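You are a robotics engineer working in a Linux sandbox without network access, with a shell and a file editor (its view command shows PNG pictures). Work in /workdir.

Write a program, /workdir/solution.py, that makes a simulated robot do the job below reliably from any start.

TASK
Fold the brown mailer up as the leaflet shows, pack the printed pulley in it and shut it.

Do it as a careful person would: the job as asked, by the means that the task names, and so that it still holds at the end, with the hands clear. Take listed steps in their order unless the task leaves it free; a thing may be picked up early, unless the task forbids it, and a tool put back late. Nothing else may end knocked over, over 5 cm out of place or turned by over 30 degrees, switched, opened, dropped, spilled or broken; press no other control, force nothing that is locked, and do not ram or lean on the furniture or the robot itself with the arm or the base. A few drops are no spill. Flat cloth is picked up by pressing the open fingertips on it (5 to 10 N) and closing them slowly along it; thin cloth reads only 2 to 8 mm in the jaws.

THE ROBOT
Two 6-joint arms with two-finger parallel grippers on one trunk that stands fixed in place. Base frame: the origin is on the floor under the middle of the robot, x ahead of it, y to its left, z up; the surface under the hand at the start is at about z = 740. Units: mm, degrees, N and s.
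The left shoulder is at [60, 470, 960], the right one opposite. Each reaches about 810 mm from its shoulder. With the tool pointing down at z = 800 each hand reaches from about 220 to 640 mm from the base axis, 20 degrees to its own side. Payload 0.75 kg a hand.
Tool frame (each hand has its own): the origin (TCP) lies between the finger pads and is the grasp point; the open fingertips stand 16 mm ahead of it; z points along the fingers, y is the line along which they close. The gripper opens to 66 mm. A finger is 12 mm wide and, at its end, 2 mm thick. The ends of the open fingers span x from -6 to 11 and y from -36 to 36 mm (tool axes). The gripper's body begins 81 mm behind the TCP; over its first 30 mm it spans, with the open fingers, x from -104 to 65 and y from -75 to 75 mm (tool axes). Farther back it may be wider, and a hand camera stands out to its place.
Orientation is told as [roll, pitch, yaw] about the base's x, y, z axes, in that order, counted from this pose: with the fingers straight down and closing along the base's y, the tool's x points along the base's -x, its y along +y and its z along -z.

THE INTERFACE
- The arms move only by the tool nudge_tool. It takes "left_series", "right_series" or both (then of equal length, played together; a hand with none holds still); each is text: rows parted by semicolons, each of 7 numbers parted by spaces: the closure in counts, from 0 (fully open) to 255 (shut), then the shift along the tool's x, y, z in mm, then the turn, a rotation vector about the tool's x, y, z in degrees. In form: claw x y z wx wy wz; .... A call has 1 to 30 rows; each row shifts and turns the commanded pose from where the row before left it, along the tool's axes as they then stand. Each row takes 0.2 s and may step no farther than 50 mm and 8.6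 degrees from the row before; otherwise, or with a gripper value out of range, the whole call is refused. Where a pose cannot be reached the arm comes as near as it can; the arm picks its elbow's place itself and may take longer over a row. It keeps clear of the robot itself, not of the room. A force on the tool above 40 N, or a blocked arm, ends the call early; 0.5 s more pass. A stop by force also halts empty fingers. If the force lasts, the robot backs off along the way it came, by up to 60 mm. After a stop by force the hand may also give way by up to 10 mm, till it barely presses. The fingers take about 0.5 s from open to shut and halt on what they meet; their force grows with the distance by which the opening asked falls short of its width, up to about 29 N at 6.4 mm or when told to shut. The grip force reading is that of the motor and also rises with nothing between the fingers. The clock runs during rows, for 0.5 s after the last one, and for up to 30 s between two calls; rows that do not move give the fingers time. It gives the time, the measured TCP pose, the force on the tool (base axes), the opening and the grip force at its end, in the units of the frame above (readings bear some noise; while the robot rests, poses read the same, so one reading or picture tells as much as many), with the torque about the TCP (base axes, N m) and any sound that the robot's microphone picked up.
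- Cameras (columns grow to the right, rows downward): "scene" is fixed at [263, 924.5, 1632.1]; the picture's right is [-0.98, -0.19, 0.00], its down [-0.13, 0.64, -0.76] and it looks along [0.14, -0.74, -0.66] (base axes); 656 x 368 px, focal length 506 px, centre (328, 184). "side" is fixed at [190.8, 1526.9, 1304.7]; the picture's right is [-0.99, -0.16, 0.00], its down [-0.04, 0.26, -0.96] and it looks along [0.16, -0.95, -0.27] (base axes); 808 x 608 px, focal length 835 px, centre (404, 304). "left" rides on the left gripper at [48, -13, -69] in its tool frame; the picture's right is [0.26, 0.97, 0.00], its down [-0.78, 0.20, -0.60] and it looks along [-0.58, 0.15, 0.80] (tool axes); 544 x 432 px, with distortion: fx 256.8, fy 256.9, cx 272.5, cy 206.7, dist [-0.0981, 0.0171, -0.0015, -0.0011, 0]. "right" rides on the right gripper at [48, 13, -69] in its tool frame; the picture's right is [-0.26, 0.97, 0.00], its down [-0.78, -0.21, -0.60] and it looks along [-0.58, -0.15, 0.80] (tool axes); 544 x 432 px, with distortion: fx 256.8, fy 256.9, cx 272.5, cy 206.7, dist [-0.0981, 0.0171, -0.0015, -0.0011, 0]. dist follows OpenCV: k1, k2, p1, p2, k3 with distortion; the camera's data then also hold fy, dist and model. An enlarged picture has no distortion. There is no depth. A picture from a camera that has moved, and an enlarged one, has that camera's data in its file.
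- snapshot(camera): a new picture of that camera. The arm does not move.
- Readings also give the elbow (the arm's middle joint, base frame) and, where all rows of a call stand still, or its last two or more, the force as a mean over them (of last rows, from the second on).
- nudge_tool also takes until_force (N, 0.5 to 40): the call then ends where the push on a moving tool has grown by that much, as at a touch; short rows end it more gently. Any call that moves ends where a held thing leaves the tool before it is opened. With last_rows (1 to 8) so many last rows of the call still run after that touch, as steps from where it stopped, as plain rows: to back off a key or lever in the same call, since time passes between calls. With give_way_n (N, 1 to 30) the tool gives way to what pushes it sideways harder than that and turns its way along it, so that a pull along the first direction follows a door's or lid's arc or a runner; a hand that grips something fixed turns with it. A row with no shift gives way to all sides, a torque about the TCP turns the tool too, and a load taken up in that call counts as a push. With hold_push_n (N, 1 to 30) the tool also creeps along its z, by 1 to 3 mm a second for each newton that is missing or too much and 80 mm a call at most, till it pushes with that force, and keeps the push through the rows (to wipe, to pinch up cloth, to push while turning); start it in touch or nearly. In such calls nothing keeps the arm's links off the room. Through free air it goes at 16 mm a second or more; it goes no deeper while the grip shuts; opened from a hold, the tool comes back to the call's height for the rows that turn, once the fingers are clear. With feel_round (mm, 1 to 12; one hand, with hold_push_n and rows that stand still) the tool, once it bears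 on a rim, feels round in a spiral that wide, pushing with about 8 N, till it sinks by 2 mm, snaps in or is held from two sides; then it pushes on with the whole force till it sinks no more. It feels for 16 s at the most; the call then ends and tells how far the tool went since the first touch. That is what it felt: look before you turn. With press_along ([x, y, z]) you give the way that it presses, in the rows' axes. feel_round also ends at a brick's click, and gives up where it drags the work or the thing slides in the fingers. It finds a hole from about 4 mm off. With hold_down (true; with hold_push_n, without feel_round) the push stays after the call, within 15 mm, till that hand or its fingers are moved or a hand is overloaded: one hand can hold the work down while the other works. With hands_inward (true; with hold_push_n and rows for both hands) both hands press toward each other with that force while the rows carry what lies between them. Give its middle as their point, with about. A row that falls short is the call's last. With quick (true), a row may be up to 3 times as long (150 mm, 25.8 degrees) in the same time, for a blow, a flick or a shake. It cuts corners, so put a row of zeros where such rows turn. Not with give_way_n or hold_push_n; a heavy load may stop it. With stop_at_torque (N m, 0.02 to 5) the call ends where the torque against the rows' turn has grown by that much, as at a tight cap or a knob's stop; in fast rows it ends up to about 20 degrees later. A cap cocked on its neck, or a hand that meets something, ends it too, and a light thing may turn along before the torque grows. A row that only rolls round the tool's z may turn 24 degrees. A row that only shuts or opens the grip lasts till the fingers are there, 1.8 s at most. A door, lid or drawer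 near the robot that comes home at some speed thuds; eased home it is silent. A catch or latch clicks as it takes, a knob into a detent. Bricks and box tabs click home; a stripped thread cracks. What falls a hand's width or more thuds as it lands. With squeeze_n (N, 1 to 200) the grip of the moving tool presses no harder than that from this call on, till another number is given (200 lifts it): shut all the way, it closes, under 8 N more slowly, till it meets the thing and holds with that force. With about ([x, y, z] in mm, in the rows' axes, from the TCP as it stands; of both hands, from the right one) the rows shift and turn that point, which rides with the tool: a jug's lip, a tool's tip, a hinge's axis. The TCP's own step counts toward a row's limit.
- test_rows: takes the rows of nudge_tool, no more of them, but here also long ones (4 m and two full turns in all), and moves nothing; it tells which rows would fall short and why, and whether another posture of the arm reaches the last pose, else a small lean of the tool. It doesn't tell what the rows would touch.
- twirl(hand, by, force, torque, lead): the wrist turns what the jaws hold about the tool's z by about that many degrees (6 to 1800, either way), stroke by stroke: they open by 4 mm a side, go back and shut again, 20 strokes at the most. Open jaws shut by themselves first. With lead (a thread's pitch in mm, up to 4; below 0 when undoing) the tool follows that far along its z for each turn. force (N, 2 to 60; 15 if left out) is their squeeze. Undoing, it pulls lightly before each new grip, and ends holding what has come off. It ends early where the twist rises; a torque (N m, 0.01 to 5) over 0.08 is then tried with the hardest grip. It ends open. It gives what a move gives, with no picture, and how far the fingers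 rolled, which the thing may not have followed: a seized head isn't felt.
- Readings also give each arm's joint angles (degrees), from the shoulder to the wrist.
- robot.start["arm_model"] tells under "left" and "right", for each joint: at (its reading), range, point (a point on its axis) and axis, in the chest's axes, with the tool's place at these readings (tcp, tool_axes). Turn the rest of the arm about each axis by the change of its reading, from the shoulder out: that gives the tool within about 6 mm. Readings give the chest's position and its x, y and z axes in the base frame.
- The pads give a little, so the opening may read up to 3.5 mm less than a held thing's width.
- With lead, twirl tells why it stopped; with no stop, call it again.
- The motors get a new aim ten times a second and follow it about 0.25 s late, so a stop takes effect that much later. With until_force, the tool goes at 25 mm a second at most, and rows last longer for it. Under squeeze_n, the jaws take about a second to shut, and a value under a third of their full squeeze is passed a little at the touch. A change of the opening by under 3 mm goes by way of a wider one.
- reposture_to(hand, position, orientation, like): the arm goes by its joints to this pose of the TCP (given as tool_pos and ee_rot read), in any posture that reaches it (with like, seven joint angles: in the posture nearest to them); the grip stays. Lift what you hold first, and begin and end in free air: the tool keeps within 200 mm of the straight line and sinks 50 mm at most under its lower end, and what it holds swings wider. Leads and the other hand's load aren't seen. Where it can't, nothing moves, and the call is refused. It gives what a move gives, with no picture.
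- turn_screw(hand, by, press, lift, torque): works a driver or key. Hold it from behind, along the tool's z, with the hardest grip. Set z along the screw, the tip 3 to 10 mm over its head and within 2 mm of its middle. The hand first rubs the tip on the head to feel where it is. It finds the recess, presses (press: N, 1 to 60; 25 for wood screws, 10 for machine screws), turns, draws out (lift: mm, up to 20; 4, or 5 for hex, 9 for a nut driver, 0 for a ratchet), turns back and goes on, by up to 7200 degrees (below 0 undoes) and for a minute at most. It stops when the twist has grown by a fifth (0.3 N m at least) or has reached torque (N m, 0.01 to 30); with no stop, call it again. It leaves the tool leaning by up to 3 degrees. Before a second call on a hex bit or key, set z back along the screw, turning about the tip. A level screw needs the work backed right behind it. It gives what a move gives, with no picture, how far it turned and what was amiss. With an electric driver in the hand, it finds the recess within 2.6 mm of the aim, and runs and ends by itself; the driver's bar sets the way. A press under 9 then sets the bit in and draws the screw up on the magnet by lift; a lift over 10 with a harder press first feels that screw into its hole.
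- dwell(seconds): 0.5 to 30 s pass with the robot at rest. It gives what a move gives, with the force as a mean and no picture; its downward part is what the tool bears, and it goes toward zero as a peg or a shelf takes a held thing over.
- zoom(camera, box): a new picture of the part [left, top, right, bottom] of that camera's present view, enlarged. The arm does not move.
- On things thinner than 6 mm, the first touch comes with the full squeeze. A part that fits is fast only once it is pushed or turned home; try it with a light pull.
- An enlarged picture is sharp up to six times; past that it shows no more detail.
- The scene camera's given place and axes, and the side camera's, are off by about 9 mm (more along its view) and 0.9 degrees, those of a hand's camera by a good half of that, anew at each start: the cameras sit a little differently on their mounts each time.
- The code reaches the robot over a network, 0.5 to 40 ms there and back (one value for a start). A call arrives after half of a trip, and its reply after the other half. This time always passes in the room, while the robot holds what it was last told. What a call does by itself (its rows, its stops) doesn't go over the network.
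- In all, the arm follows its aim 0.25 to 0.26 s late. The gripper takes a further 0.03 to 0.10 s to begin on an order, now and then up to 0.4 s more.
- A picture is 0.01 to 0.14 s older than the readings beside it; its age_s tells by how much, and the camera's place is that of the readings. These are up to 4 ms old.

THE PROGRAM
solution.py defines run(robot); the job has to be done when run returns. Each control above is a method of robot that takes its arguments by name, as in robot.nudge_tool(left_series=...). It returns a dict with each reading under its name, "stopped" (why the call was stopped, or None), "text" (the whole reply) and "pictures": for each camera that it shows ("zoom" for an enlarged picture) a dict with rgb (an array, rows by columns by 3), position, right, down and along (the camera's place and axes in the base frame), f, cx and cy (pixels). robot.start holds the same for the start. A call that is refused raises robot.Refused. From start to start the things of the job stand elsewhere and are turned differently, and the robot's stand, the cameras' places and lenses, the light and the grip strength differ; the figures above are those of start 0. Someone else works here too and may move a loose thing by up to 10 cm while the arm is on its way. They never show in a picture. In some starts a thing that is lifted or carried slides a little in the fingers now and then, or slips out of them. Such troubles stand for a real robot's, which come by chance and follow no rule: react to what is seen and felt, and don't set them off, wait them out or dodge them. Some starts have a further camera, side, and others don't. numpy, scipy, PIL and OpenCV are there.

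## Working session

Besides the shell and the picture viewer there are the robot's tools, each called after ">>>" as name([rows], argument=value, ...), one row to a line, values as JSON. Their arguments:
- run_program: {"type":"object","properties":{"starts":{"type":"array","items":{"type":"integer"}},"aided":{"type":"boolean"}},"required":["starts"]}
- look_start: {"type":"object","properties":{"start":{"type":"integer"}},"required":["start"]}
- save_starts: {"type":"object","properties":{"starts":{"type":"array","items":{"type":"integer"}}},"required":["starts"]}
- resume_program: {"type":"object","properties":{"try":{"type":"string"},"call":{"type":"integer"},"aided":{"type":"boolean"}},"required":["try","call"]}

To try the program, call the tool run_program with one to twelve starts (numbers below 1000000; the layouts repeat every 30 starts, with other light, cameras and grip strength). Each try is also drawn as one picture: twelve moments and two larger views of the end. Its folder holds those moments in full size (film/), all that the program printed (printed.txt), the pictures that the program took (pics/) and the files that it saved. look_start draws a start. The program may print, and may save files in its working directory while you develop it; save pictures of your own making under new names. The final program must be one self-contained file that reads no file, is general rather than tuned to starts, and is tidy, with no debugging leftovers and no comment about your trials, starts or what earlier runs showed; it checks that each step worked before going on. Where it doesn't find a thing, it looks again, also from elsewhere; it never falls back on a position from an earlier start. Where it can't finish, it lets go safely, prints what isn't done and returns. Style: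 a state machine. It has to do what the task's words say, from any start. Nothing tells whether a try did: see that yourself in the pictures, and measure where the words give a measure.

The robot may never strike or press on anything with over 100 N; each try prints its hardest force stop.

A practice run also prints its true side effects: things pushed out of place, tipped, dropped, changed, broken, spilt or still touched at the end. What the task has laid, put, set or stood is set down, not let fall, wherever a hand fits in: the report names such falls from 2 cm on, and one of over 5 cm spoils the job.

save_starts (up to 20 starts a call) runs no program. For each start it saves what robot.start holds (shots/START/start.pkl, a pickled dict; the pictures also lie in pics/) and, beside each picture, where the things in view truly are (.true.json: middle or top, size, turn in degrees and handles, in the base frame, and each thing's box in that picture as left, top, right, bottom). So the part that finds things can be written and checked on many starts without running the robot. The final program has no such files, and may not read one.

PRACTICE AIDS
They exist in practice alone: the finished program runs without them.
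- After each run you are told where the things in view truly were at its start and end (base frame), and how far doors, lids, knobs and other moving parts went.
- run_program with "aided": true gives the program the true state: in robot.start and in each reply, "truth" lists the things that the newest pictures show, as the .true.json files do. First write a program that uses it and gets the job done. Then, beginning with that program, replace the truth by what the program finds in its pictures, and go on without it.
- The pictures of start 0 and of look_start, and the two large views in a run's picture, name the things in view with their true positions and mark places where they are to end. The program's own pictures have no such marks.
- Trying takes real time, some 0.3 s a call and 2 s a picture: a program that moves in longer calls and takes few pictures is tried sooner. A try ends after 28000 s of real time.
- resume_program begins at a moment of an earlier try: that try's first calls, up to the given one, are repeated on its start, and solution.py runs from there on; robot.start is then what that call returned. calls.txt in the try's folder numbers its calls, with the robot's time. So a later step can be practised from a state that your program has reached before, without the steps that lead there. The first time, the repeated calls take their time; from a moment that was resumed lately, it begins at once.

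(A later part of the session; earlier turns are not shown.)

```bash
cd /workdir/dev; ls; wc -l *.py; cat x.sh; cat p1_arm.py
```

```text
D.pkl
a1.py
a2.py
a3.py
a4.py
a5.py
a6.py
adv.py
an.py
c5.py
cache_045_start1.pkl
cache_048_start11.pkl
cache_048_start16.pkl
cache_048_start2.pkl
cache_049_start15.pkl
cache_049_start3.pkl
cache_049_start4.pkl
cache_049_start6.pkl
cache_049_start9.pkl
dbg.py
dry.py
e.py
e1.py
e10.py
e2.py
e3.py
e4.py
e5.py
e6.py
e7.py
e8.py
e9.py
e_full.py
e_rest.py
ed.py
lg.py
lib0.py
lk.py
lt.py
mk.py
mk.sh
multi.py
off.py
old
p1_arm.py
p2_cal.py
p3_flat.py
p3_see.py
p4_box.py
p5_job.py
p6_run.py
rm.py
st.py
t.py
t2.py
t3.py
t4.py
v1.py
v2.py
vis0.py
wp.py
x.sh
    13 a1.py
    18 a2.py
    35 a3.py
    29 a4.py
    50 a5.py
    39 a6.py
    13 adv.py
    11 an.py
    10 c5.py
    93 dbg.py
    89 dry.py
     3 e.py
     4 e1.py
    15 e10.py
    14 e2.py
    15 e3.py
    16 e4.py
    21 e5.py
    15 e6.py
    14 e7.py
    17 e8.py
    18 e9.py
     9 e_full.py
     8 e_rest.py
     5 ed.py
    17 lg.py
    80 lib0.py
    25 lk.py
    18 lt.py
     7 mk.py
    11 multi.py
    10 off.py
   338 p1_arm.py
   120 p2_cal.py
    65 p3_flat.py
   256 p3_see.py
   134 p4_box.py
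   491 p5_job.py
   241 p6_run.py
    10 rm.py
    28 st.py
    21 t.py
    14 t2.py
     8 t3.py
    15 t4.py
     8 v1.py
    19 v2.py
    49 vis0.py
     7 wp.py
  2566 total
cd /workdir/dev; python3 mk.py p1_arm.py p4_box.py p2_cal.py p3_see.py p5_job.py p6_run.py dbg.py "$@"
import re
from collections import Counter
from contextlib import suppress

import cv2
import numpy as np
from scipy.ndimage import map_coordinates
from scipy.optimize import least_squares
from scipy.spatial.transform import Rotation

# ---------------------------------------------------------------- geometry helpers

HANDS = ("left", "right")
SIDE = {"left": 1, "right": -1}
OTHER = {"left": "right", "right": "left"}
TABLE_Z = 740.0
UP = np.array([0.0, 0.0, 1.0])
TOOL_DOWN = np.diag([-1.0, 1.0, -1.0])


def vec(*values):
    return np.array(values, float)


def unit(v):
    return np.asarray(v, float) / np.linalg.norm(v)


def cosd(a):
    return np.cos(np.radians(a))


def sind(a):
    return np.sin(np.radians(a))


def cross(a, b):
    return a[..., [1, 2, 0]] * b[..., [2, 0, 1]] - a[..., [2, 0, 1]] * b[..., [1, 2, 0]]


def turn(rotvec):
    """Rotation matrix of a rotation vector in degrees."""
    w = np.radians(np.asarray(rotvec, float))
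    angle = np.sqrt(w @ w)
    if angle < 1e-12:
        return np.eye(3)
    x, y, z = w / angle
    k = np.array([[0, -z, y], [z, 0, -x], [-y, x, 0]])
    return np.eye(3) + np.sin(angle) * k + (1 - np.cos(angle)) * k @ k


def turned(matrices, vectors):
    return (matrices @ vectors[..., None])[..., 0]


def turn_of(matrix):
    return np.degrees(Rotation.from_matrix(matrix).as_rotvec())


def nearest_rotation(matrix):
    return Rotation.from_matrix(matrix).as_matrix()


def tool_axes(z, x=None, y=None):
    """Tool orientation with the fingers along z and its x (or y) as near as can be to the given one."""
    z = unit(z)
    if x is None:
        x = cross(np.asarray(y, float), z)
    x = np.asarray(x, float)
    x = unit(x - z * (x @ z))
    return np.column_stack([x, cross(z, x), z])


# ---------------------------------------------------------------- arms

TIP = vec(4.0, 0.0, 15.5)                       # middle of the fingertips, tool frame
WRIST_TO_TIP = vec(4.0, 0.0, 215.5)
REACH = 585.0                                   # from the shoulder to the wrist, with a margin
JOINTS = [0, 1, 3, 4, 5, 6]                     # the third reading is no real joint
STIFFNESS = vec(43, 265, 227, 78, 37, 10.4)     # N m per radian
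FRICTION_LAG = vec(0.30, 0.60, 0.50, 0.15, 0.17, 0.35)   # degrees
SAG = vec(0, 0.125, 0.125, 0.6, 0.8, 0)         # degrees per N m of the arm's own weight
LINK_MASS = vec(0.8, 0.8, 0.3, 0.4, 0.7)
# Spread of the unknowns: joint zeros, shift and tilt of the arm's foot, flex under its weight.
ERROR_SPREAD = vec(1, 1, 1, 3, 3, 4, 4, 4, 2, 0.4, 0.4, 0.1, 0.001, 0.08, 0.15, 0.4, 0.4, 0.001)


def claw_for(opening):
    return int(round(np.clip(255 * (1 - opening / 66), 0, 255)))


class Arm:
    """One arm: kinematics, the errors of its readings, and what it was last told."""

    def __init__(self, name, start):
        model = start["arm_model"][name]
        chest = vec(0, 0, round(start["chest position"][2]))
        self.name = name
        self.zero = np.array(model["at"])[JOINTS]
        self.limits = np.array(model["range"])[JOINTS]
        self.points = np.array(model["point"])[JOINTS] + chest
        self.axes = np.array([unit(a) for a in np.array(model["axis"])[JOINTS]])
        self.tool = nearest_rotation(np.array(model["tool_axes"]).T)
        self.tip = np.array(model["tcp"]) + chest + self.tool @ TIP
        self.shoulder = self.points[1]
        self.errors = np.zeros(len(ERROR_SPREAD))
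        self.mount, self.mount_share = None, 0
        self.q = self.zero.copy()
        self.read(start)
        self.claw = claw_for(self.opening)
        self.adopt_reading()
        self.trim = np.zeros(6)

    def chain(self, q):
        """Fingertip, tool axes, joint places and joint axes at these joint angles."""
        rot, shift, points, axes = np.eye(3), np.zeros(3), [], []
        for point, axis, angle in zip(self.points, self.axes, q - self.zero):
            points.append(rot @ point + shift)
            axes.append(rot @ axis)
            rot = rot @ turn(axis * angle)
            shift = points[-1] - rot @ point
        return rot @ self.tip + shift, rot @ self.tool, np.array(points), np.array(axes)

    @staticmethod
    def weight_torque(tip, rot, points, axes):
        centres = np.vstack([(points[1:5] + points[2:6]) / 2, tip - rot @ vec(14, 0, 115)])
        carried = np.triu(np.ones((6, 5)), -1) * LINK_MASS
        lever = carried @ centres - carried.sum(1)[:, None] * points
        return 9.81e-3 * (cross(lever, -UP) * axes).sum(1)

    def true_pose(self, q, errors=None):
        """Where fingertip and tool really are when the joints read q."""
        e = self.errors if errors is None else errors
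        tip, rot = self.chain(q + e[:6] + e[12:] * self.weight_torque(*self.chain(q)))[:2]
        tilt = turn(e[9:12])
        return self.shoulder + tilt @ (tip - self.shoulder) + e[6:9], tilt @ rot

    def learn(self, errors):
        self.errors = errors
        self.aim = self.true_pose(self.aim_q)

    def camera_pose(self, q, errors=None):
        tip, rot = self.true_pose(q, errors)
        return tip + rot @ (self.mount[0] - TIP), rot @ self.mount[1]

    def solve(self, tip, rot, q, pose_of=None):
        """Joint readings near q that give this pose, and how far short they fall (mm)."""
        pose_of = pose_of or self.true_pose
        for _ in range(40):
            at, axes_at = pose_of(q)[:2]
            miss = np.r_[tip - at, 200 * np.radians(turn_of(rot @ axes_at.T))]
            if np.linalg.norm(miss) < 0.03:
                break
            at, _, points, axes = self.chain(q)
            jac = np.r_[cross(axes, at - points).T, 200 * axes.T]
            step = np.degrees(np.linalg.solve(jac.T @ jac + 20 * np.eye(6), jac.T @ miss))
            q = np.clip(q + step * min(1, 15 / np.abs(step).max()), *self.limits.T)
        return q, np.linalg.norm(miss)

    def stretch(self, tip, rot):
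        """How far the arm has to reach; below the shoulder it does not get as far."""
        wrist = tip - rot @ WRIST_TO_TIP - self.shoulder
        return np.linalg.norm(wrist) + 0.25 * max(-wrist[2], 0)

    def within_reach(self, tip, rot):
        """These tool axes, leaned toward the shoulder as far as the arm needs to reach tip."""
        for _ in range(80):
            if self.stretch(tip, rot) < REACH:
                break
            rot = turn(unit(cross(rot[:, 2], tip - self.shoulder))) @ rot
        return rot

    def way_round(self, start, goal):
        """Poses on the straight line between two poses, the wrist turning within its limits."""
        q0 = self.solve(start.tip, self.within_reach(start.tip, start.rot), self.aim_q)[0]
        rot = self.within_reach(goal.tip, goal.rot)
        found = [self.solve(goal.tip, rot, np.r_[q0[:3], 0, 60, roll]) for roll in (-110, 0, 110)]
        q1 = min(found, key=lambda f: f[1] + (f[0][4] < 0))[0]
        count = int(np.abs(q1 - q0)[3:].max() // 30) + 1
        return [Pose(start.tip + (goal.tip - start.tip) * f, self.true_pose(q0 + (q1 - q0) * f)[1], goal.opening)
                for f in np.arange(1, count) / count] + [goal]

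    def read(self, reply):
        n = self.name
        self.read_rot = Rotation.from_euler("xyz", reply[n + "_ee_rot"], degrees=True).as_matrix() @ TOOL_DOWN
        self.read_tcp = np.array(reply[n + "_tool_pos"], float)
        self.q = np.array(reply[n + "_joint angles"], float)[JOINTS]
        self.opening = reply[n + "_opening"]
        self.force = np.array(reply.get(n + "_mean force", reply[n + "_wrist_force"]), float)

    def adopt_reading(self):
        """After a stop the robot takes the measured pose as its command."""
        at, axes_at = self.chain(self.q - SAG * self.weight_torque(*self.chain(self.q)))[:2]
        self.command = (at - axes_at @ TIP, axes_at)
        self.aim_q = self.q.copy()
        self.aim = self.true_pose(self.q)
        self.slack = np.zeros(6)
        self.push = np.zeros(3)

    @property
    def pose(self):
        return self.true_pose(self.q)

    @property
    def felt(self):
        """The force that the fingertip exerts, from how far the soft joints lag behind their aim."""
        at, _, points, axes = self.chain(self.q)
        levers = cross(axes, at - points)
        give = levers.T @ (levers / STIFFNESS[:, None]) / 1000 + 0.5 * np.eye(3)
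        return self.push + np.linalg.solve(give, self.aim[0] - self.pose[0])

    def row_to(self, tip, rot, claw, push):
        """The row that brings the fingertip to this pose, pushing with this force (N)."""
        q, _ = self.solve(tip, rot, self.aim_q)
        self.slack = np.clip(self.slack + (q - self.aim_q) / 0.08, -1, 1)
        at, axes_at, points, axes = self.chain(q)
        torque = cross(axes, at - points) @ push / 1000
        lead = (FRICTION_LAG * self.slack - SAG * self.weight_torque(at, axes_at, points, axes)
                + np.degrees(torque / STIFFNESS) + self.trim)
        at, axes_at = self.chain(np.clip(q + lead, *(self.limits + vec(0.5, -0.5)).T))[:2]
        tcp = at - axes_at @ TIP
        last_tcp, last_rot = self.command
        step = np.round(np.r_[last_rot.T @ (tcp - last_tcp), turn_of(last_rot.T @ axes_at)], 3)
        step[3:] *= min(1, 8.55 / (np.linalg.norm(step[3:]) + 1e-9))
        self.command = (tcp, last_rot @ turn(step[3:]))
        self.aim, self.aim_q, self.claw, self.push = (tip, rot), q, claw, push
        return "%d " % claw + " ".join("%.3f" % s for s in step)


class Trouble(Exception):
    """A step did not go as planned."""


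class Pose:
    """Aim for a hand: fingertip, tool axes, opening (mm) and push (N); None keeps what it was."""

    def __init__(self, tip=None, rot=None, opening=None, push=None):
        self.tip, self.rot, self.opening, self.push = tip, rot, opening, push


class Body:
    """Moves both hands through fingertip poses in the room's true coordinates."""

    clicks = 0

    def __init__(self, robot):
        self.robot = robot
        self.arms = {h: Arm(h, robot.start) for h in HANDS}
        self.reply = robot.start

    def take(self, reply):
        self.reply = reply
        self.clicks += str(reply.get("heard")).count("click")
        for arm in self.arms.values():
            arm.read(reply)

    def reposture(self, hand, tcp, rot, **options):
        angles = Rotation.from_matrix(rot @ TOOL_DOWN).as_euler("xyz", degrees=True)
        self.take(self.robot.reposture_to(hand=hand, position=tcp.tolist(), orientation=angles.tolist(), **options))
        arm = self.arms[hand]
        arm.adopt_reading()
        if not self.reply["stopped"]:
            arm.command = (tcp, rot)

    def anchor(self):
        """A stop leaves the commanded poses only roughly known, so they are set anew where the hands are."""
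        for hand, arm in self.arms.items():
            arm.adopt_reading()
            with suppress(self.robot.Refused):
                self.reposture(hand, *arm.command, like=self.reply[hand + "_joint angles"]); note('anchored', hand, self.reply["stopped"])

    def move(self, ways, step=25.0, rest=0, **options):
        """Plays each hand's poses, leg by leg together."""
        ways = {h: w if isinstance(w, list) else [w] for h, w in ways.items()}
        rows = {h: [] for h in ways}
        last = {h: (*self.arms[h].aim, self.arms[h].claw, self.arms[h].push) for h in ways}
        for leg in range(max(map(len, ways.values()))):
            goal, count = {}, 1
            for h, way in ways.items():
                p = way[leg] if leg < len(way) else Pose()
                wanted = (p.tip, p.rot, None if p.opening is None else claw_for(p.opening), p.push)
                tip, rot, claw, push = (old if new is None else new for old, new in zip(last[h], wanted))
                goal[h] = (tip, self.arms[h].within_reach(tip, rot), claw, push)
                count = max(count, np.linalg.norm(goal[h][0] - last[h][0]) / step,
                            np.linalg.norm(turn_of(last[h][1].T @ goal[h][1])) / 7.5,
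                            np.linalg.norm(goal[h][3] - last[h][3]) / 6)
            count = int(np.ceil(count))
            for h in ways:
                (tip0, rot0, _, push0), (tip1, rot1, claw, push1) = last[h], goal[h]
                swing = turn_of(rot0.T @ rot1)
                rows[h] += [(tip0 + (tip1 - tip0) * f, rot0 @ turn(swing * f), claw, push0 + (push1 - push0) * f)
                            for f in np.arange(1, count + 1) / count]
            last = goal
        self.play({h: r + r[-1:] * rest for h, r in rows.items()}, options)

    def play(self, rows, options):
        """Sends the rows. A jolt on a hand that only bears down is no reason to give up."""
        count = max(map(len, rows.values()))
        bearing = {h: rows.get(h, [(*arm.aim, arm.claw, arm.push)] * count)
                   for h, arm in self.arms.items() if arm.push[2] < -10}
        first = jolts = 0
        while first < count:
            series = {h + "_series": "; ".join(self.arms[h].row_to(*row) for row in r[first:first + 30])
                      for h, r in rows.items()}
            self.take(self.robot.nudge_tool(**series, **options))
            stop, short = self.reply["stopped"], [key for key in self.reply if "out of reach" in key]
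            if short and not stop:
                raise Trouble(short[0])
            if not stop:
                first += 30
                continue
            self.anchor()
            where, jolts = re.search(r"row (\d+) \((\w+) hand", stop), jolts + 1
            note('STOP', stop[:60])
            if not where or jolts > 2 or not (self.arms[where[2]].opening > 1 if "left the tool" in stop else where[2] in bearing):
                raise Trouble(stop)
            first, rows = min(first + int(where[1]), count) - 1, {**rows, **bearing}
            if any(np.linalg.norm(r[first][0] - self.arms[h].pose[0]) > 30 for h, r in rows.items()):
                raise Trouble(stop)
            rows = {h: [(*r[first][:3], r[first][3] * f) for f in (0.25, 0.5, 0.75)] + r[first:] for h, r in rows.items()}
            first, count, bearing = 0, count - first + 3, {h: rows[h] for h in bearing}

    def lower(self, hand, z):
        """Lowers the hand till it bears on something, to this height at most."""
        with suppress(Trouble):
            self.move({hand: Pose(vec(*self.arms[hand].aim[0][:2], z))}, 4, until_force=8)

    def settle(self, hand, tolerance=0.7):
        """In free air, trims the command till the fingertip rests on its aim."""
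        arm = self.arms[hand]
        for attempt in range(4):
            if np.linalg.norm(arm.aim[0] - arm.pose[0]) < tolerance:
                break
            miss = arm.aim_q - arm.q
            overshot = miss * arm.slack < 0
            arm.trim = np.clip(arm.trim + np.clip(miss, -0.3, 0.3) * np.where(overshot, 0.3, 0.8), -0.6, 0.6)
            arm.slack = np.where(np.abs(miss) > 0.07, np.sign(miss), arm.slack)
            self.move({hand: Pose()})
```

```bash
cd /workdir/dev; cat p6_run.py
```

```text
# ---------------------------------------------------------------- the state machine

# Hand poses for learning the arms' errors: ahead, aside and above the blank (mm); lean, pitch, yaw.
CALIBRATION_POSES = ((0, 110, 180, 15, 0, 0), (60, 100, 110, 35, 15, 50), (-20, 110, 80, 10, -10, 90),
                     (0, 70, 60, 45, 0, 70), (60, 100, 50, 25, 15, 0), (-10, 120, 60, 15, 10, -50),
                     (40, 100, 70, 20, 0, 170))
TRIES_PER_STEP, TROUBLES_IN_ALL = 6, 25


class Job(Hands):
    """Each state is a method that returns the next one; run goes from state to state."""

    def __init__(self, robot):
        super().__init__(Body(robot))
        self.robot = robot
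        self.fixed = [camera for camera in ("scene", "side") if camera in robot.start["pictures"]]
        self.places = self.pulley = self.step = None
        self.views, self.groups, self.doubts = [], [], []
        self.tries, self.done = Counter(), set()

    def run(self, state):
        troubles = 0
        while state:
            try:
                state = state()
            except (Trouble, self.robot.Refused) as trouble:
                print("Trouble:", trouble)
                troubles += 1
                state = None if state == self.give_up else self.recover if troubles < TROUBLES_IN_ALL else self.give_up

    # ---- seeing

    def snap(self, camera):
        view = View(self.robot.snapshot(camera=camera)["pictures"][camera])
        if camera in HANDS:
            arm = self.arms[camera]
            if arm.mount_share < 0.85 and self.box is None:
                nominal = arm.read_rot.T @ (view.pos - arm.read_tcp), arm.read_rot.T @ view.rot
                mount, share = fit_mount(nominal, view, arm.opening); note('mount', share)
                if share >= arm.mount_share:
                    arm.mount, arm.mount_share = mount, share
            view.hand, view.q = camera, arm.q.copy()
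            view.pos, view.rot = arm.camera_pose(arm.q)
        keep(self, camera, view)
        return view

    def calibration_poses(self):
        middle = vec(np.clip(self.box.place[0], 330, 380), np.clip(self.box.place[1], -70, 40), TABLE_Z)
        return [{h: Pose(middle + vec(u, s * v, z),
                         turn([-s * lean, 0, 0]) @ turn([0, -pitch, 0]) @ turn([0, 0, -s * yaw]) @ TOOL_DOWN, 66)
                 for h, s in SIDE.items()} for u, v, z, lean, pitch, yaw in CALIBRATION_POSES]

    def look_poses(self, u=0, v=0):
        box = Mailer(min(self.places, key=lambda place: abs(place[1] - self.box.place[1])))
        return {h: Pose(box.at(u - 55, v + s * 165, HIGH), box.tool(-2, s * 15, (-0.4, s * 0.9)), 66)
                for h, s in SIDE.items()}

    def calibrate(self, poses):
        """Learns the errors of the arms' readings from how the hand cameras see the flat blank."""
        place, sightings = self.box.place.copy(), []
        groups, known = self.groups + [(place, sightings)], {h: self.arms[h].errors for h in HANDS}
        for goals in poses:
            self.travel(goals, 0)
            for view in map(self.snap, HANDS):
                self.views.append(view)
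                match = match_outline(view, place) if self.groups or len(sightings) > 3 else None
                match = match or match_outline(view, find_blank(view, place[2] + np.arange(-12, 13, 3))[0])
                if match:
                    sightings.append((view, match))
            misfit = fit_arm_errors(self.arms, groups) if sightings else np.inf; note('cal', place.round(1).tolist(), round(misfit, 2))
            if misfit > 1.3:
                break
        if misfit > 1.3 or len(sightings) < 1.4 * len(poses):
            for hand in HANDS:
                self.arms[hand].learn(known[hand])
            raise Trouble("the views of the mailer do not agree")
        self.box = Mailer(place)

    def search_pulley(self):
        """Looks for the pulley with the fixed cameras, then with the hands from several places."""
        for x, y in ((0, 0), (430, 270), (330, 300), (440, 130), (280, 150)):
            if x:
                self.travel(self.overview_poses(x, 0, y))
            for camera in HANDS if x else self.fixed:
                seen = find_pulley(self.snap(camera))
                if seen is not None:
                    return seen
        raise Trouble("the pulley is not to be seen")

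    @staticmethod
    def overview_poses(x, y, apart):
        return {h: Pose(vec(x, y + s * apart, TABLE_Z + 260), turn([-s * 12, 0, 0]) @ TOOL_DOWN, 66)
                for h, s in SIDE.items()}

    # ---- steps that need the cameras or leave no mark on the mailer

    def learn_work_place(self):
        self.calibrate([self.calibration_poses()[3], self.look_poses()])
        self.done.add("learnt")

    def straighten_walls(self, hand):
        self.right_walls(hand)
        self.done.add("straight")

    def fetch_pulley(self):
        pulley, self.pulley = self.pulley, None
        if pulley is None:
            pulley = self.search_pulley()
        hand = "left" if self.box.local(pulley)[1] > -30 else "right"
        for distance in (120, 50, 50, 50):
            self.travel({hand: self.before_pulley(hand, pulley, distance)}, 0)
            seen = find_pulley(self.snap(hand)); note('pulley', seen)
            if seen is None:
                break
            moved, pulley = np.linalg.norm(seen - pulley), seen
            if distance == 50 and moved < 6:
                return self.pack(hand, pulley)
        raise Trouble("the pulley is not where it was")

    def is_rolled(self, hand):
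        """Whether this side wall is seen to stand rolled in; if its tabs did not click, after a second try."""
        outer, top, inner = (self.box.angles[hand + part] for part in (" outer", " top", " inner"))
        if hand in self.latched:
            return outer > 80 and top + inner > 140
        return outer > 85 and top + inner > 165 and self.tries["roll the %s side" % hand] > 1

    def locked_creases(self):
        """The creases that the rolled side walls keep at right angles."""
        return [h + part for h in filter(self.is_rolled, HANDS)
                for part in (" front ear", " back ear", " outer", " top", " inner")]

    def steps_left(self):
        """The steps that are not done yet, in order: name, the creases they fold, method, arguments."""
        a, done = self.box.angles, self.done
        closer = closer_hand(self.places[0])
        rolled = {h: self.is_rolled(h) for h in HANDS}
        closing = self.tries["shut the lid"] > 0 and a["lid"] > 25
        winged = {h: a[h + " wing"] > 84 or closing for h in HANDS}
        work = self.places[1] if winged[closer] else self.places[0]
        lead, off = leading_hand(work), np.linalg.norm((self.box.place - work) * vec(1, 0.7, 3))
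        leeway = 9 + 2 * self.tries["move the mailer within reach"] if a["front"] < 8 else 36
        shut = a["lid"] + a["back"] > 173 and a["flap"] > 75 and ("lid" in self.latched or self.tries["shut the lid"] > 1)
        steps = [
            (off < leeway or closing, "move the mailer within reach", [], self.move_mailer, work),
            ("learnt" in done, "look the mailer over", [], self.learn_work_place),
            (a["front"] > 13, "raise the front wall", ["front", lead + " front ear"], self.raise_front, lead),
            (a["front"] > 70, "fold the front wall", ["front"], self.fold_front, lead),
            (a["back"] > 70, "fold the back wall", ["back", "lid", "floor", lead + " back ear"], self.fold_back, closer, lead)]
        for h in HANDS[::-1]:
            ears = [h + " back ear", h + " front ear"]
            steps += [(min(map(a.get, ears)) > EAR_IN or rolled[h], "fold the %s ears" % h, ears, self.fold_ears, h)]
        steps += [("straight" in done or any(rolled.values()), "straighten the walls", [], self.straighten_walls, lead)]
        steps += [(rolled[h], "roll the %s side" % h, [h + " outer", h + " top", h + " inner"],
                   self.fold_side, h) for h in HANDS]
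        steps += [(winged[h], "fold the %s wing" % h, [h + " wing"], self.fold_wing, h) for h in (closer, OTHER[closer])]
        steps += [("packed" in done, "pack the pulley", [], self.fetch_pulley),
                  (a["flap"] > 40, "fold the flap", ["flap"], self.fold_flap, lead),
                  (shut, "shut the lid", ["lid", "flap"], self.tuck_in, lead)]
        return [step for finished, *step in steps if not finished]

    # ---- states

    def begin(self):
        for hand in HANDS:
            self.body.reposture(hand, vec(330, SIDE[hand] * 230, 980), TOOL_DOWN)
        return self.look if self.places else self.survey

    def survey(self):
        """Finds the flat blank."""
        for x, y in ((330, -20), (400, -120), (400, 80)):
            self.travel(self.overview_poses(x, y, 130))
            self.views = [self.snap(camera) for camera in self.fixed + list(HANDS)]
            place, score = max((find_blank(view, range(-180, 180, 6)) for view in self.views), key=lambda f: f[1])
            if score > 0.55:
                self.box = Mailer(place)
                return self.plan
        raise Trouble("the flat mailer is not to be seen")

    def plan(self):
        """Learns the arms' errors and picks the place on the table to work at."""
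        self.calibrate(self.calibration_poses())
        close = [view for view in self.views if view.hand]
        for view in close:
            view.pos, view.rot = self.arms[view.hand].camera_pose(view.q)
        self.pulley = next((p for p in map(find_pulley, close + self.views) if p is not None), None)
        if self.pulley is None:
            self.pulley = self.search_pulley()
        room = room_on_table(close, self.box.place); dump('room', room)
        first = first_work_place(room, self.pulley)
        self.places = [first, last_work_place(room, first)]; note('work', self.places, self.pulley)
        return self.choose

    def choose(self):
        left = self.steps_left()
        if not left:
            print("The mailer is folded and shut, with the pulley in it.")
            return None
        name, self.doubts, *self.step = left[0]
        self.tries[name] += 1; note('STEP', name)
        return self.act if self.tries[name] <= TRIES_PER_STEP else self.give_up

    def act(self):
        method, *arguments = self.step
        method(*arguments)
        return self.look

    def look(self):
        """Sees where the mailer lies now, how it is folded and whether the pulley is in it."""
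        views = []
        for u, v in ((0, 0), (-25, 50), (-25, -50)):
            self.travel(self.look_poses(u, v))
            views = views[-2:] + [self.snap(hand) for hand in HANDS]
            box, share = find_mailer(views, self.box, self.doubts, self.locked_creases()); looked(self, box, share)
            as_expected = all(abs(box.angles[name] - self.box.angles[name]) < 20 for name in self.doubts)
            if share > 0.8 and (as_expected or len(views) > 2):
                break
        else:
            raise Trouble("the mailer is not to be seen")
        self.box = box
        self.box = box.folded({"floor": 0, **dict.fromkeys(self.locked_creases(), 90)})
        if box.angles["lid"] < 25:
            places = [box.local(p) for p in map(find_pulley, views) if p is not None]
            packed = any(abs(u) < 40 and abs(v) < 70 for u, v, _ in places)
            self.done = self.done | {"packed"} if packed else self.done - {"packed"}
        cp()
        return self.choose

    def recover(self):
        self.let_go()
        return self.begin

    def give_up(self):
        print("Not done:", ", ".join(step[0] for step in self.steps_left()) if self.places else "all of the job")
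        self.let_go()


def run(robot):
    job = Job(robot)
    job.run(job.begin)
```

```bash
cd /workdir/dev; sed -n 1,260p p5_job.py
```

```text
# ---------------------------------------------------------------- the job

NO_PUSH = np.zeros(3)
HIGH = 232                                      # the fingertips pass over the upright lid
EAR_IN = 68                                     # from this angle on the side wall closes over an ear


def finger_at(point, rot, toward, opening, push=NO_PUSH):
    """Pose that puts on point the tip of the finger which lies toward that direction."""
    y = rot[:, 1] * np.sign(rot[:, 1] @ toward)
    return Pose(point - y * opening / 2, rot, opening, push)


class Hands:
    """The steps of the job. Each starts with both hands above the mailer, which lies as self.box tells."""

    def __init__(self, body):
        self.body, self.arms, self.box = body, body.arms, None
        self.latched = set()

    def go(self, hand, way, step=25.0, rest=0, **options):
        self.body.move({hand: way}, step, rest, **options)

    def travel(self, goals, height=HIGH):
        """Brings hands to their poses: up to at least this height over the table, across and down."""
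        ways = {}
        for hand, goal in goals.items():
            arm = self.arms[hand]
            level = max(arm.aim[0][2], goal.tip[2], TABLE_Z + height)
            start = Pose(vec(*arm.aim[0][:2], level), arm.aim[1])
            above = Pose(vec(*goal.tip[:2], level), goal.rot, goal.opening)
            ways[hand] = [Pose(push=NO_PUSH), start] + arm.way_round(start, above) + [goal]
            arm.trim = np.zeros(6)
        self.body.move(ways, 30)

    def press(self, hand, way, step=8.0):
        """Moves one hand against the card while the other, if it holds the card down, pushes back."""
        way, holder = way if isinstance(way, list) else [way], self.arms[OTHER[hand]]
        ways, down = {hand: way}, holder.push[2]
        if down < -5:
            ways[holder.name] = [Pose(push=None if p.push is None else vec(*-0.7 * p.push[:2], down)) for p in way]
        self.body.move(ways, step)
        if down < -5 and holder.pose[0][2] < holder.aim[0][2] - 12:
            raise Trouble("the hand that held the mailer slid off")

    def follow(self, hand, poses, limit=10):
        """Goes from pose to pose against the card, making up for how far the soft arm gives."""
        arm = self.arms[hand]
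        for pose in poses:
            felt = arm.felt
            pose.push = felt * min(1, limit / (np.linalg.norm(felt) + 1e-9))
            self.press(hand, pose)
            rep('f%s' % (self.box.axes.T @ arm.felt), hand)

    def hold(self, hand, u, v, lean, x, opening=0, height=75):
        """Presses the card to the table."""
        box, s = self.box, SIDE[hand]
        self.travel({hand: Pose(box.at(u, s * v, 16), box.tool(0, s * lean, (x[0], s * x[1])), opening)}, height)
        self.go(hand, [Pose(box.at(u, s * v, 5)), Pose(push=-15 * UP)], 4)

    def hold_side(self, hand):
        self.hold(hand, 0, 155, 45, (0, 1), 60)

    def let_go(self):
        """Sets the pulley down if it is held, frees the card and backs both hands off."""
        for hand, arm in self.arms.items():
            if arm.claw == claw_for(0) and arm.opening > 15:
                self.body.lower(hand, TABLE_Z + 12)
            self.go(hand, Pose(opening=min(arm.opening + 20, 66), push=NO_PUSH), rest=3, squeeze_n=200)
            if arm.aim[0][2] < TABLE_Z + HIGH - 10:
                self.go(hand, Pose(arm.aim[0] - 55 * arm.aim[1][:, 2]), 12)
        self.body.move({h: Pose(vec(*arm.aim[0][:2], TABLE_Z + HIGH + 30), opening=66) for h, arm in self.arms.items()}, 15)

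    def move_mailer(self, place):
        """Slides the mailer over the table, by its front wall if that is up."""
        box = self.box
        if box.angles["front"] < 70:
            return self.drag(place)
        hand, way = "left" if box.place[1] + place[1] > -60 else "right", []
        self.take_front(hand)
        for f in np.linspace(0.2, 1, 5):
            self.box = Mailer(box.place + (place - box.place) * f, box.angles)
            way.append(self.on_front(hand))
        self.go(hand, way, 10)
        self.leave_front(hand)

    def drag(self, place):
        """Slides the flat blank with a fingertip of each hand; the fingertips creep a little on it."""
        box = self.box
        u = np.clip(350 - box.place[0], 0, 150)

        def on(box, s, z, force=0, pull=NO_PUSH):
            return Pose(box.at(u, s * 68, z), Mailer(box.place / 3).tool(0, s * 25, (0, s)), 0, vec(*np.clip(pull[:2], -4, 4), -force))

        self.travel({h: on(box, s, 14) for h, s in SIDE.items()}, 40)
        self.body.move({h: [on(box, s, 5), on(box, s, 5, 5)] for h, s in SIDE.items()}, 4)
        between = [Mailer(box.place + (place - box.place) * vec(1.12, 1.12, 1.4) * f, box.angles) for f in np.linspace(0.2, 1, 5)]
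        for b in between:
            self.body.move({h: on(b, s, 5, 5, self.arms[h].felt) for h, s in SIDE.items()}, 8); rep('drag')
        rep('dragged')
        self.body.move({h: [on(between[-1], s, z) for z in (5, 20)] for h, s in SIDE.items()}, 3)
        self.box = Mailer(place, box.angles)

    def lift_edge(self, hand, panel, u, v, goal, force, height=75):
        """Presses a fingertip on the cut edge of a flat panel and lifts it by friction."""
        box, s, arm = self.box, SIDE[hand], self.arms[hand]
        rot, out = box.tool(0, s * 20, (-1, 0)), box.axes[:, 1] * s
        length = v - abs(PANELS[panel][1][1])

        def on_edge(angle, force, shift, lead=0):
            b = box.folded({panel: angle})
            return finger_at(b.at(u, s * v, MID + lead, panel) + shift, rot, out, 66, force * b.frame(panel)[0] @ vec(0, -s, 0.15))

        for attempt in range(5):
            self.travel({hand: on_edge(0, 0, 12 * out + 10 * UP)}, height)
            self.go(hand, on_edge(0, 0, 5 * out + 4 * UP), 4)
            self.body.settle(hand, 1.0)
            self.go(hand, [on_edge(0, 0, 5 * out - UP), Pose(push=-4 * UP)], 3)
            low = (arm.pose[0] - on_edge(0, 0, 0).tip) * UP
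            rep('table %s' % low[2], hand)
            way = [on_edge(0, 0, 5 * out + low), on_edge(0, 3, low), on_edge(0, force, low - out)]
            self.press(hand, [Pose(p.tip, push=p.push - 3 * UP) for p in way], 3)
            shift = arm.pose[0] - on_edge(0, 0, 0).tip
            rep('edge %s' % (box.axes.T @ shift), hand)
            angle, foot = 0, arm.pose[0][2]
            for _ in range(14):
                lag = box.folded({panel: angle}).frame(panel)[0].T @ (arm.aim[0] - arm.pose[0])
                if angle > goal or np.linalg.norm(lag[:2]) > 10:
                    break
                self.press(hand, on_edge(angle + 6, force, shift, np.clip(lag[2], 0, 12)), 2)
                angle = np.degrees(np.arcsin(np.clip((arm.pose[0][2] - foot) / length, 0, 1)))
                if 12 < angle < 20:
                    self.body.robot.dwell(seconds=3)
            rep('%.0f' % angle, hand)
            self.press(hand, [Pose(push=NO_PUSH), on_edge(angle, 0, 14 * out + 8 * UP)], 8)
            rep('released', hand)
            if angle > goal - 5 or shift @ out < -7:
                return
        raise Trouble("the %s did not come up" % panel)

    def grip(self, hand, what):
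        self.go(hand, Pose(opening=0), rest=3)
        rep('grip %g' % self.arms[hand].opening, hand)
        if not 1 < self.arms[hand].opening < 6:
            raise Trouble("the %s is not in the grip" % what)

    def raise_by_ear(self, hand, wall, angle, skew, rest, bend=55):
        box, s, e = self.box, SIDE[hand], PANELS[wall][2][0]
        ear, start = hand + " " + wall + " ear", box.angles[wall]

        def on_ear(angle, v, opening):
            b = box.folded({ear: bend, wall: angle})
            return Pose(b.at(e * 76, s * v, MID, ear), b.frame(ear)[0] @ tool_axes([-e * sind(skew), -s * cosd(skew), 0], x=[-1, 0, 0]), opening)

        self.hold(OTHER[hand], e * 30, 10, 40, (-1, 0))
        if box.at(e * 76, s * 136, 0, ear)[2] < TABLE_Z + 13:
            self.lift_edge(hand, ear, e * 76, 136, 40, 7)
        rot, out = on_ear(0, 110, 40).rot, box.axes[:, 1] * s
        self.travel({hand: finger_at(box.at(e * 76, s * 146, 22), rot, out, 44)}, 22)
        self.go(hand, [finger_at(box.at(e * 76, s * 146, 8), rot, out, 44), finger_at(box.at(e * 76, s * 130, 7), rot, out, 44), on_ear(start, 110, 44)], 8)
        self.grip(hand, ear)
        self.go(hand, [on_ear(a, 110, 0) for a in np.linspace(start, angle, 12)[1:]])
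        rep('raised', hand)
        self.go(hand, [on_ear(a, 110, 0) for a in np.linspace(angle, rest + 2, 6)[1:]])
        self.go(hand, Pose(opening=40), rest=3)
        flat = box.folded({wall: rest, ear: 0})
        self.go(hand, [on_ear(rest + 2, 155, 40), Pose(flat.at(e * 72, s * 115, 60, ear), rot, 0)], rest=2)
        self.go(hand, [Pose(flat.at(e * 72, s * 122, z, ear)) for z in (25, 12, 0, 0, 12, 50)], 12)
        self.box = box.folded({wall: rest - 3, ear: 10}); rep('flat', hand)

    def raise_front(self, hand):
        self.raise_by_ear(hand, "front", 56, 15, 22)

    def fold_front(self, hand):
        box, s = self.box, SIDE[hand]
        self.hold(OTHER[hand], 28, 20, 42, (-1, 0))

        def behind(angle, gap=0):
            b, steep = box.folded({"front": angle}), box.folded({"front": max(angle, 85)})
            overlap = np.interp(angle, [20, 60], [11, 15])
            point = b.at(-107, s * 45, -1, "front") + steep.frame("front")[0] @ vec(overlap, 0, -gap)
            return finger_at(point, box.tool(-3, s * 10, (0, -s)), -box.axes[:, 0], np.interp(angle, [60, 120], [66, 36]))

        start = box.angles["front"]
        self.travel({hand: behind(start, 8)})
        self.follow(hand, [behind(a) for a in (start, 35, 50, 65, 80, 100, 120, 135, 145, 146) if a >= start])
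        self.body.robot.dwell(seconds=30)
        self.press(hand, [behind(a) for a in (140, 120, 100, 85)] + [Pose(behind(85).tip + 35 * UP)], 12)
        self.box = box.folded({"front": 85}); rep('front')

    def fold_back(self, hand, raiser):
        box, s, wing = self.box, SIDE[hand], hand + " wing"

        def on_wing(angle, v=95, opening=0):
            b = box.folded({wing: np.interp(angle, [12, 40, 105, 146], [32, 8, 5, -14]), "back": angle, "lid": np.interp(angle, [12, 35, 100, 160], [0, 6, 4, -9])})
            skew = np.interp(angle, [15, 38], [4, 22])
            return Pose(b.at(186, s * v, MID, wing), b.frame(wing)[0] @ tool_axes([-sind(skew), -s * cosd(skew), 0], x=[1, 0, 0]), opening)

        def under(angle, v, below, opening=40):
            b = box.folded({"back": angle, "lid": np.interp(angle, [12, 35], [0, 6])})
            swing = turn([0, 0, s * np.interp(angle, [20, 45], [35, 0])])
            return finger_at(b.at(186, s * v, -below, wing), swing @ on_wing(angle).rot, -UP, opening)

        start = box.angles["back"]
        if start < 25:
            self.raise_by_ear(raiser, "back", 46, 27, 16)
            self.travel({h: Pose(box.at(-55, k * 165, 150), box.tool(0, k * 15, (-0.4, k * 0.9))) for h, k in SIDE.items()}, 0)
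        self.travel({hand: under(12, 140, 18) if start < 45 else on_wing(start, 140, 50)})
        self.hold(OTHER[hand], -24, 50, 15, (1, 0))
        if start < 45:
            self.go(hand, [under(12, 103, 18), under(20, 100, 12), under(30, 97, 6), under(38, 95, 2), under(45, 95, 2)]
                    + [under(45, 95, -2, opening) for opening in (30, 20, 10, 4)], 10)
        else:
            self.go(hand, on_wing(start, opening=50), 10)
        self.grip(hand, wing)
        self.go(hand, [on_wing(a) for a in np.linspace(max(start, 47), 85, 9)]); rep(85, hand)
        self.go(hand, [on_wing(a) for a in range(80, 39, -5)])
        self.hold_side(OTHER[hand]); rep('held', hand)
        self.go(hand, [on_wing(a) for a in range(45, 141, 5)]); rep(140, hand)
        self.follow(hand, [on_wing(a) for a in (150, 160, 160)], 8)
        self.body.robot.dwell(seconds=30)
        self.press(hand, [Pose(push=NO_PUSH)] + [on_wing(a) for a in range(155, 84, -5)], 25)
        self.go(hand, Pose(opening=60), rest=3)
        self.go(hand, on_wing(85, 150, 60))
        self.box = box.folded({"back": 82}); rep('back')

    def fold_ears(self, hand):
        self.hold_side(OTHER[hand])
        for wall in ("back", "front"):
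            if self.box.angles["%s %s ear" % (hand, wall)] <= EAR_IN:
                self.fold_ear(hand, wall)

    def fold_ear(self, hand, wall):
        box, s, e = self.box, SIDE[hand], PANELS[wall][2][0]
        ear = hand + " " + wall + " ear"

        def behind(angle, gap=6):
            return Pose(box.folded({ear: angle}).at(e * 70, s * 124, -gap, ear), box.tool(0, s * 53, (-1, 0)), 0)

        self.travel({hand: Pose(box.at(e * 80, s * 155, 22), behind(0).rot, 0)}, 70)
        self.go(hand, behind(0, 25))
        self.follow(hand, [behind(a) for a in (15, 40, 65, 90, 110, 130, 145, 145)], 5)
        self.body.robot.dwell(seconds=3)
        self.press(hand, [Pose(push=NO_PUSH)] + [behind(a, 10) for a in (125, 100, 75, 50)])
        self.go(hand, Pose(box.at(e * 25, s * 160, 40)))
        self.box = box.folded({ear: 80}); rep(ear)

    def right_walls(self, hand):
        box, s = self.box, SIDE[hand]
        rot = box.tool(0, s * 53, (-1, 0))

        def front(angle, v=76):
            return Pose(box.folded({"front": angle}).at(-92, s * v, -8, "front"), rot, 0)

        def back(angle, v=104):
            return Pose(box.folded({"back": angle}).at(160, s * v, -8, "lid"), rot, 0)

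        self.hold_side(OTHER[hand])
        self.travel({hand: front(62, 160)}, 40)
```

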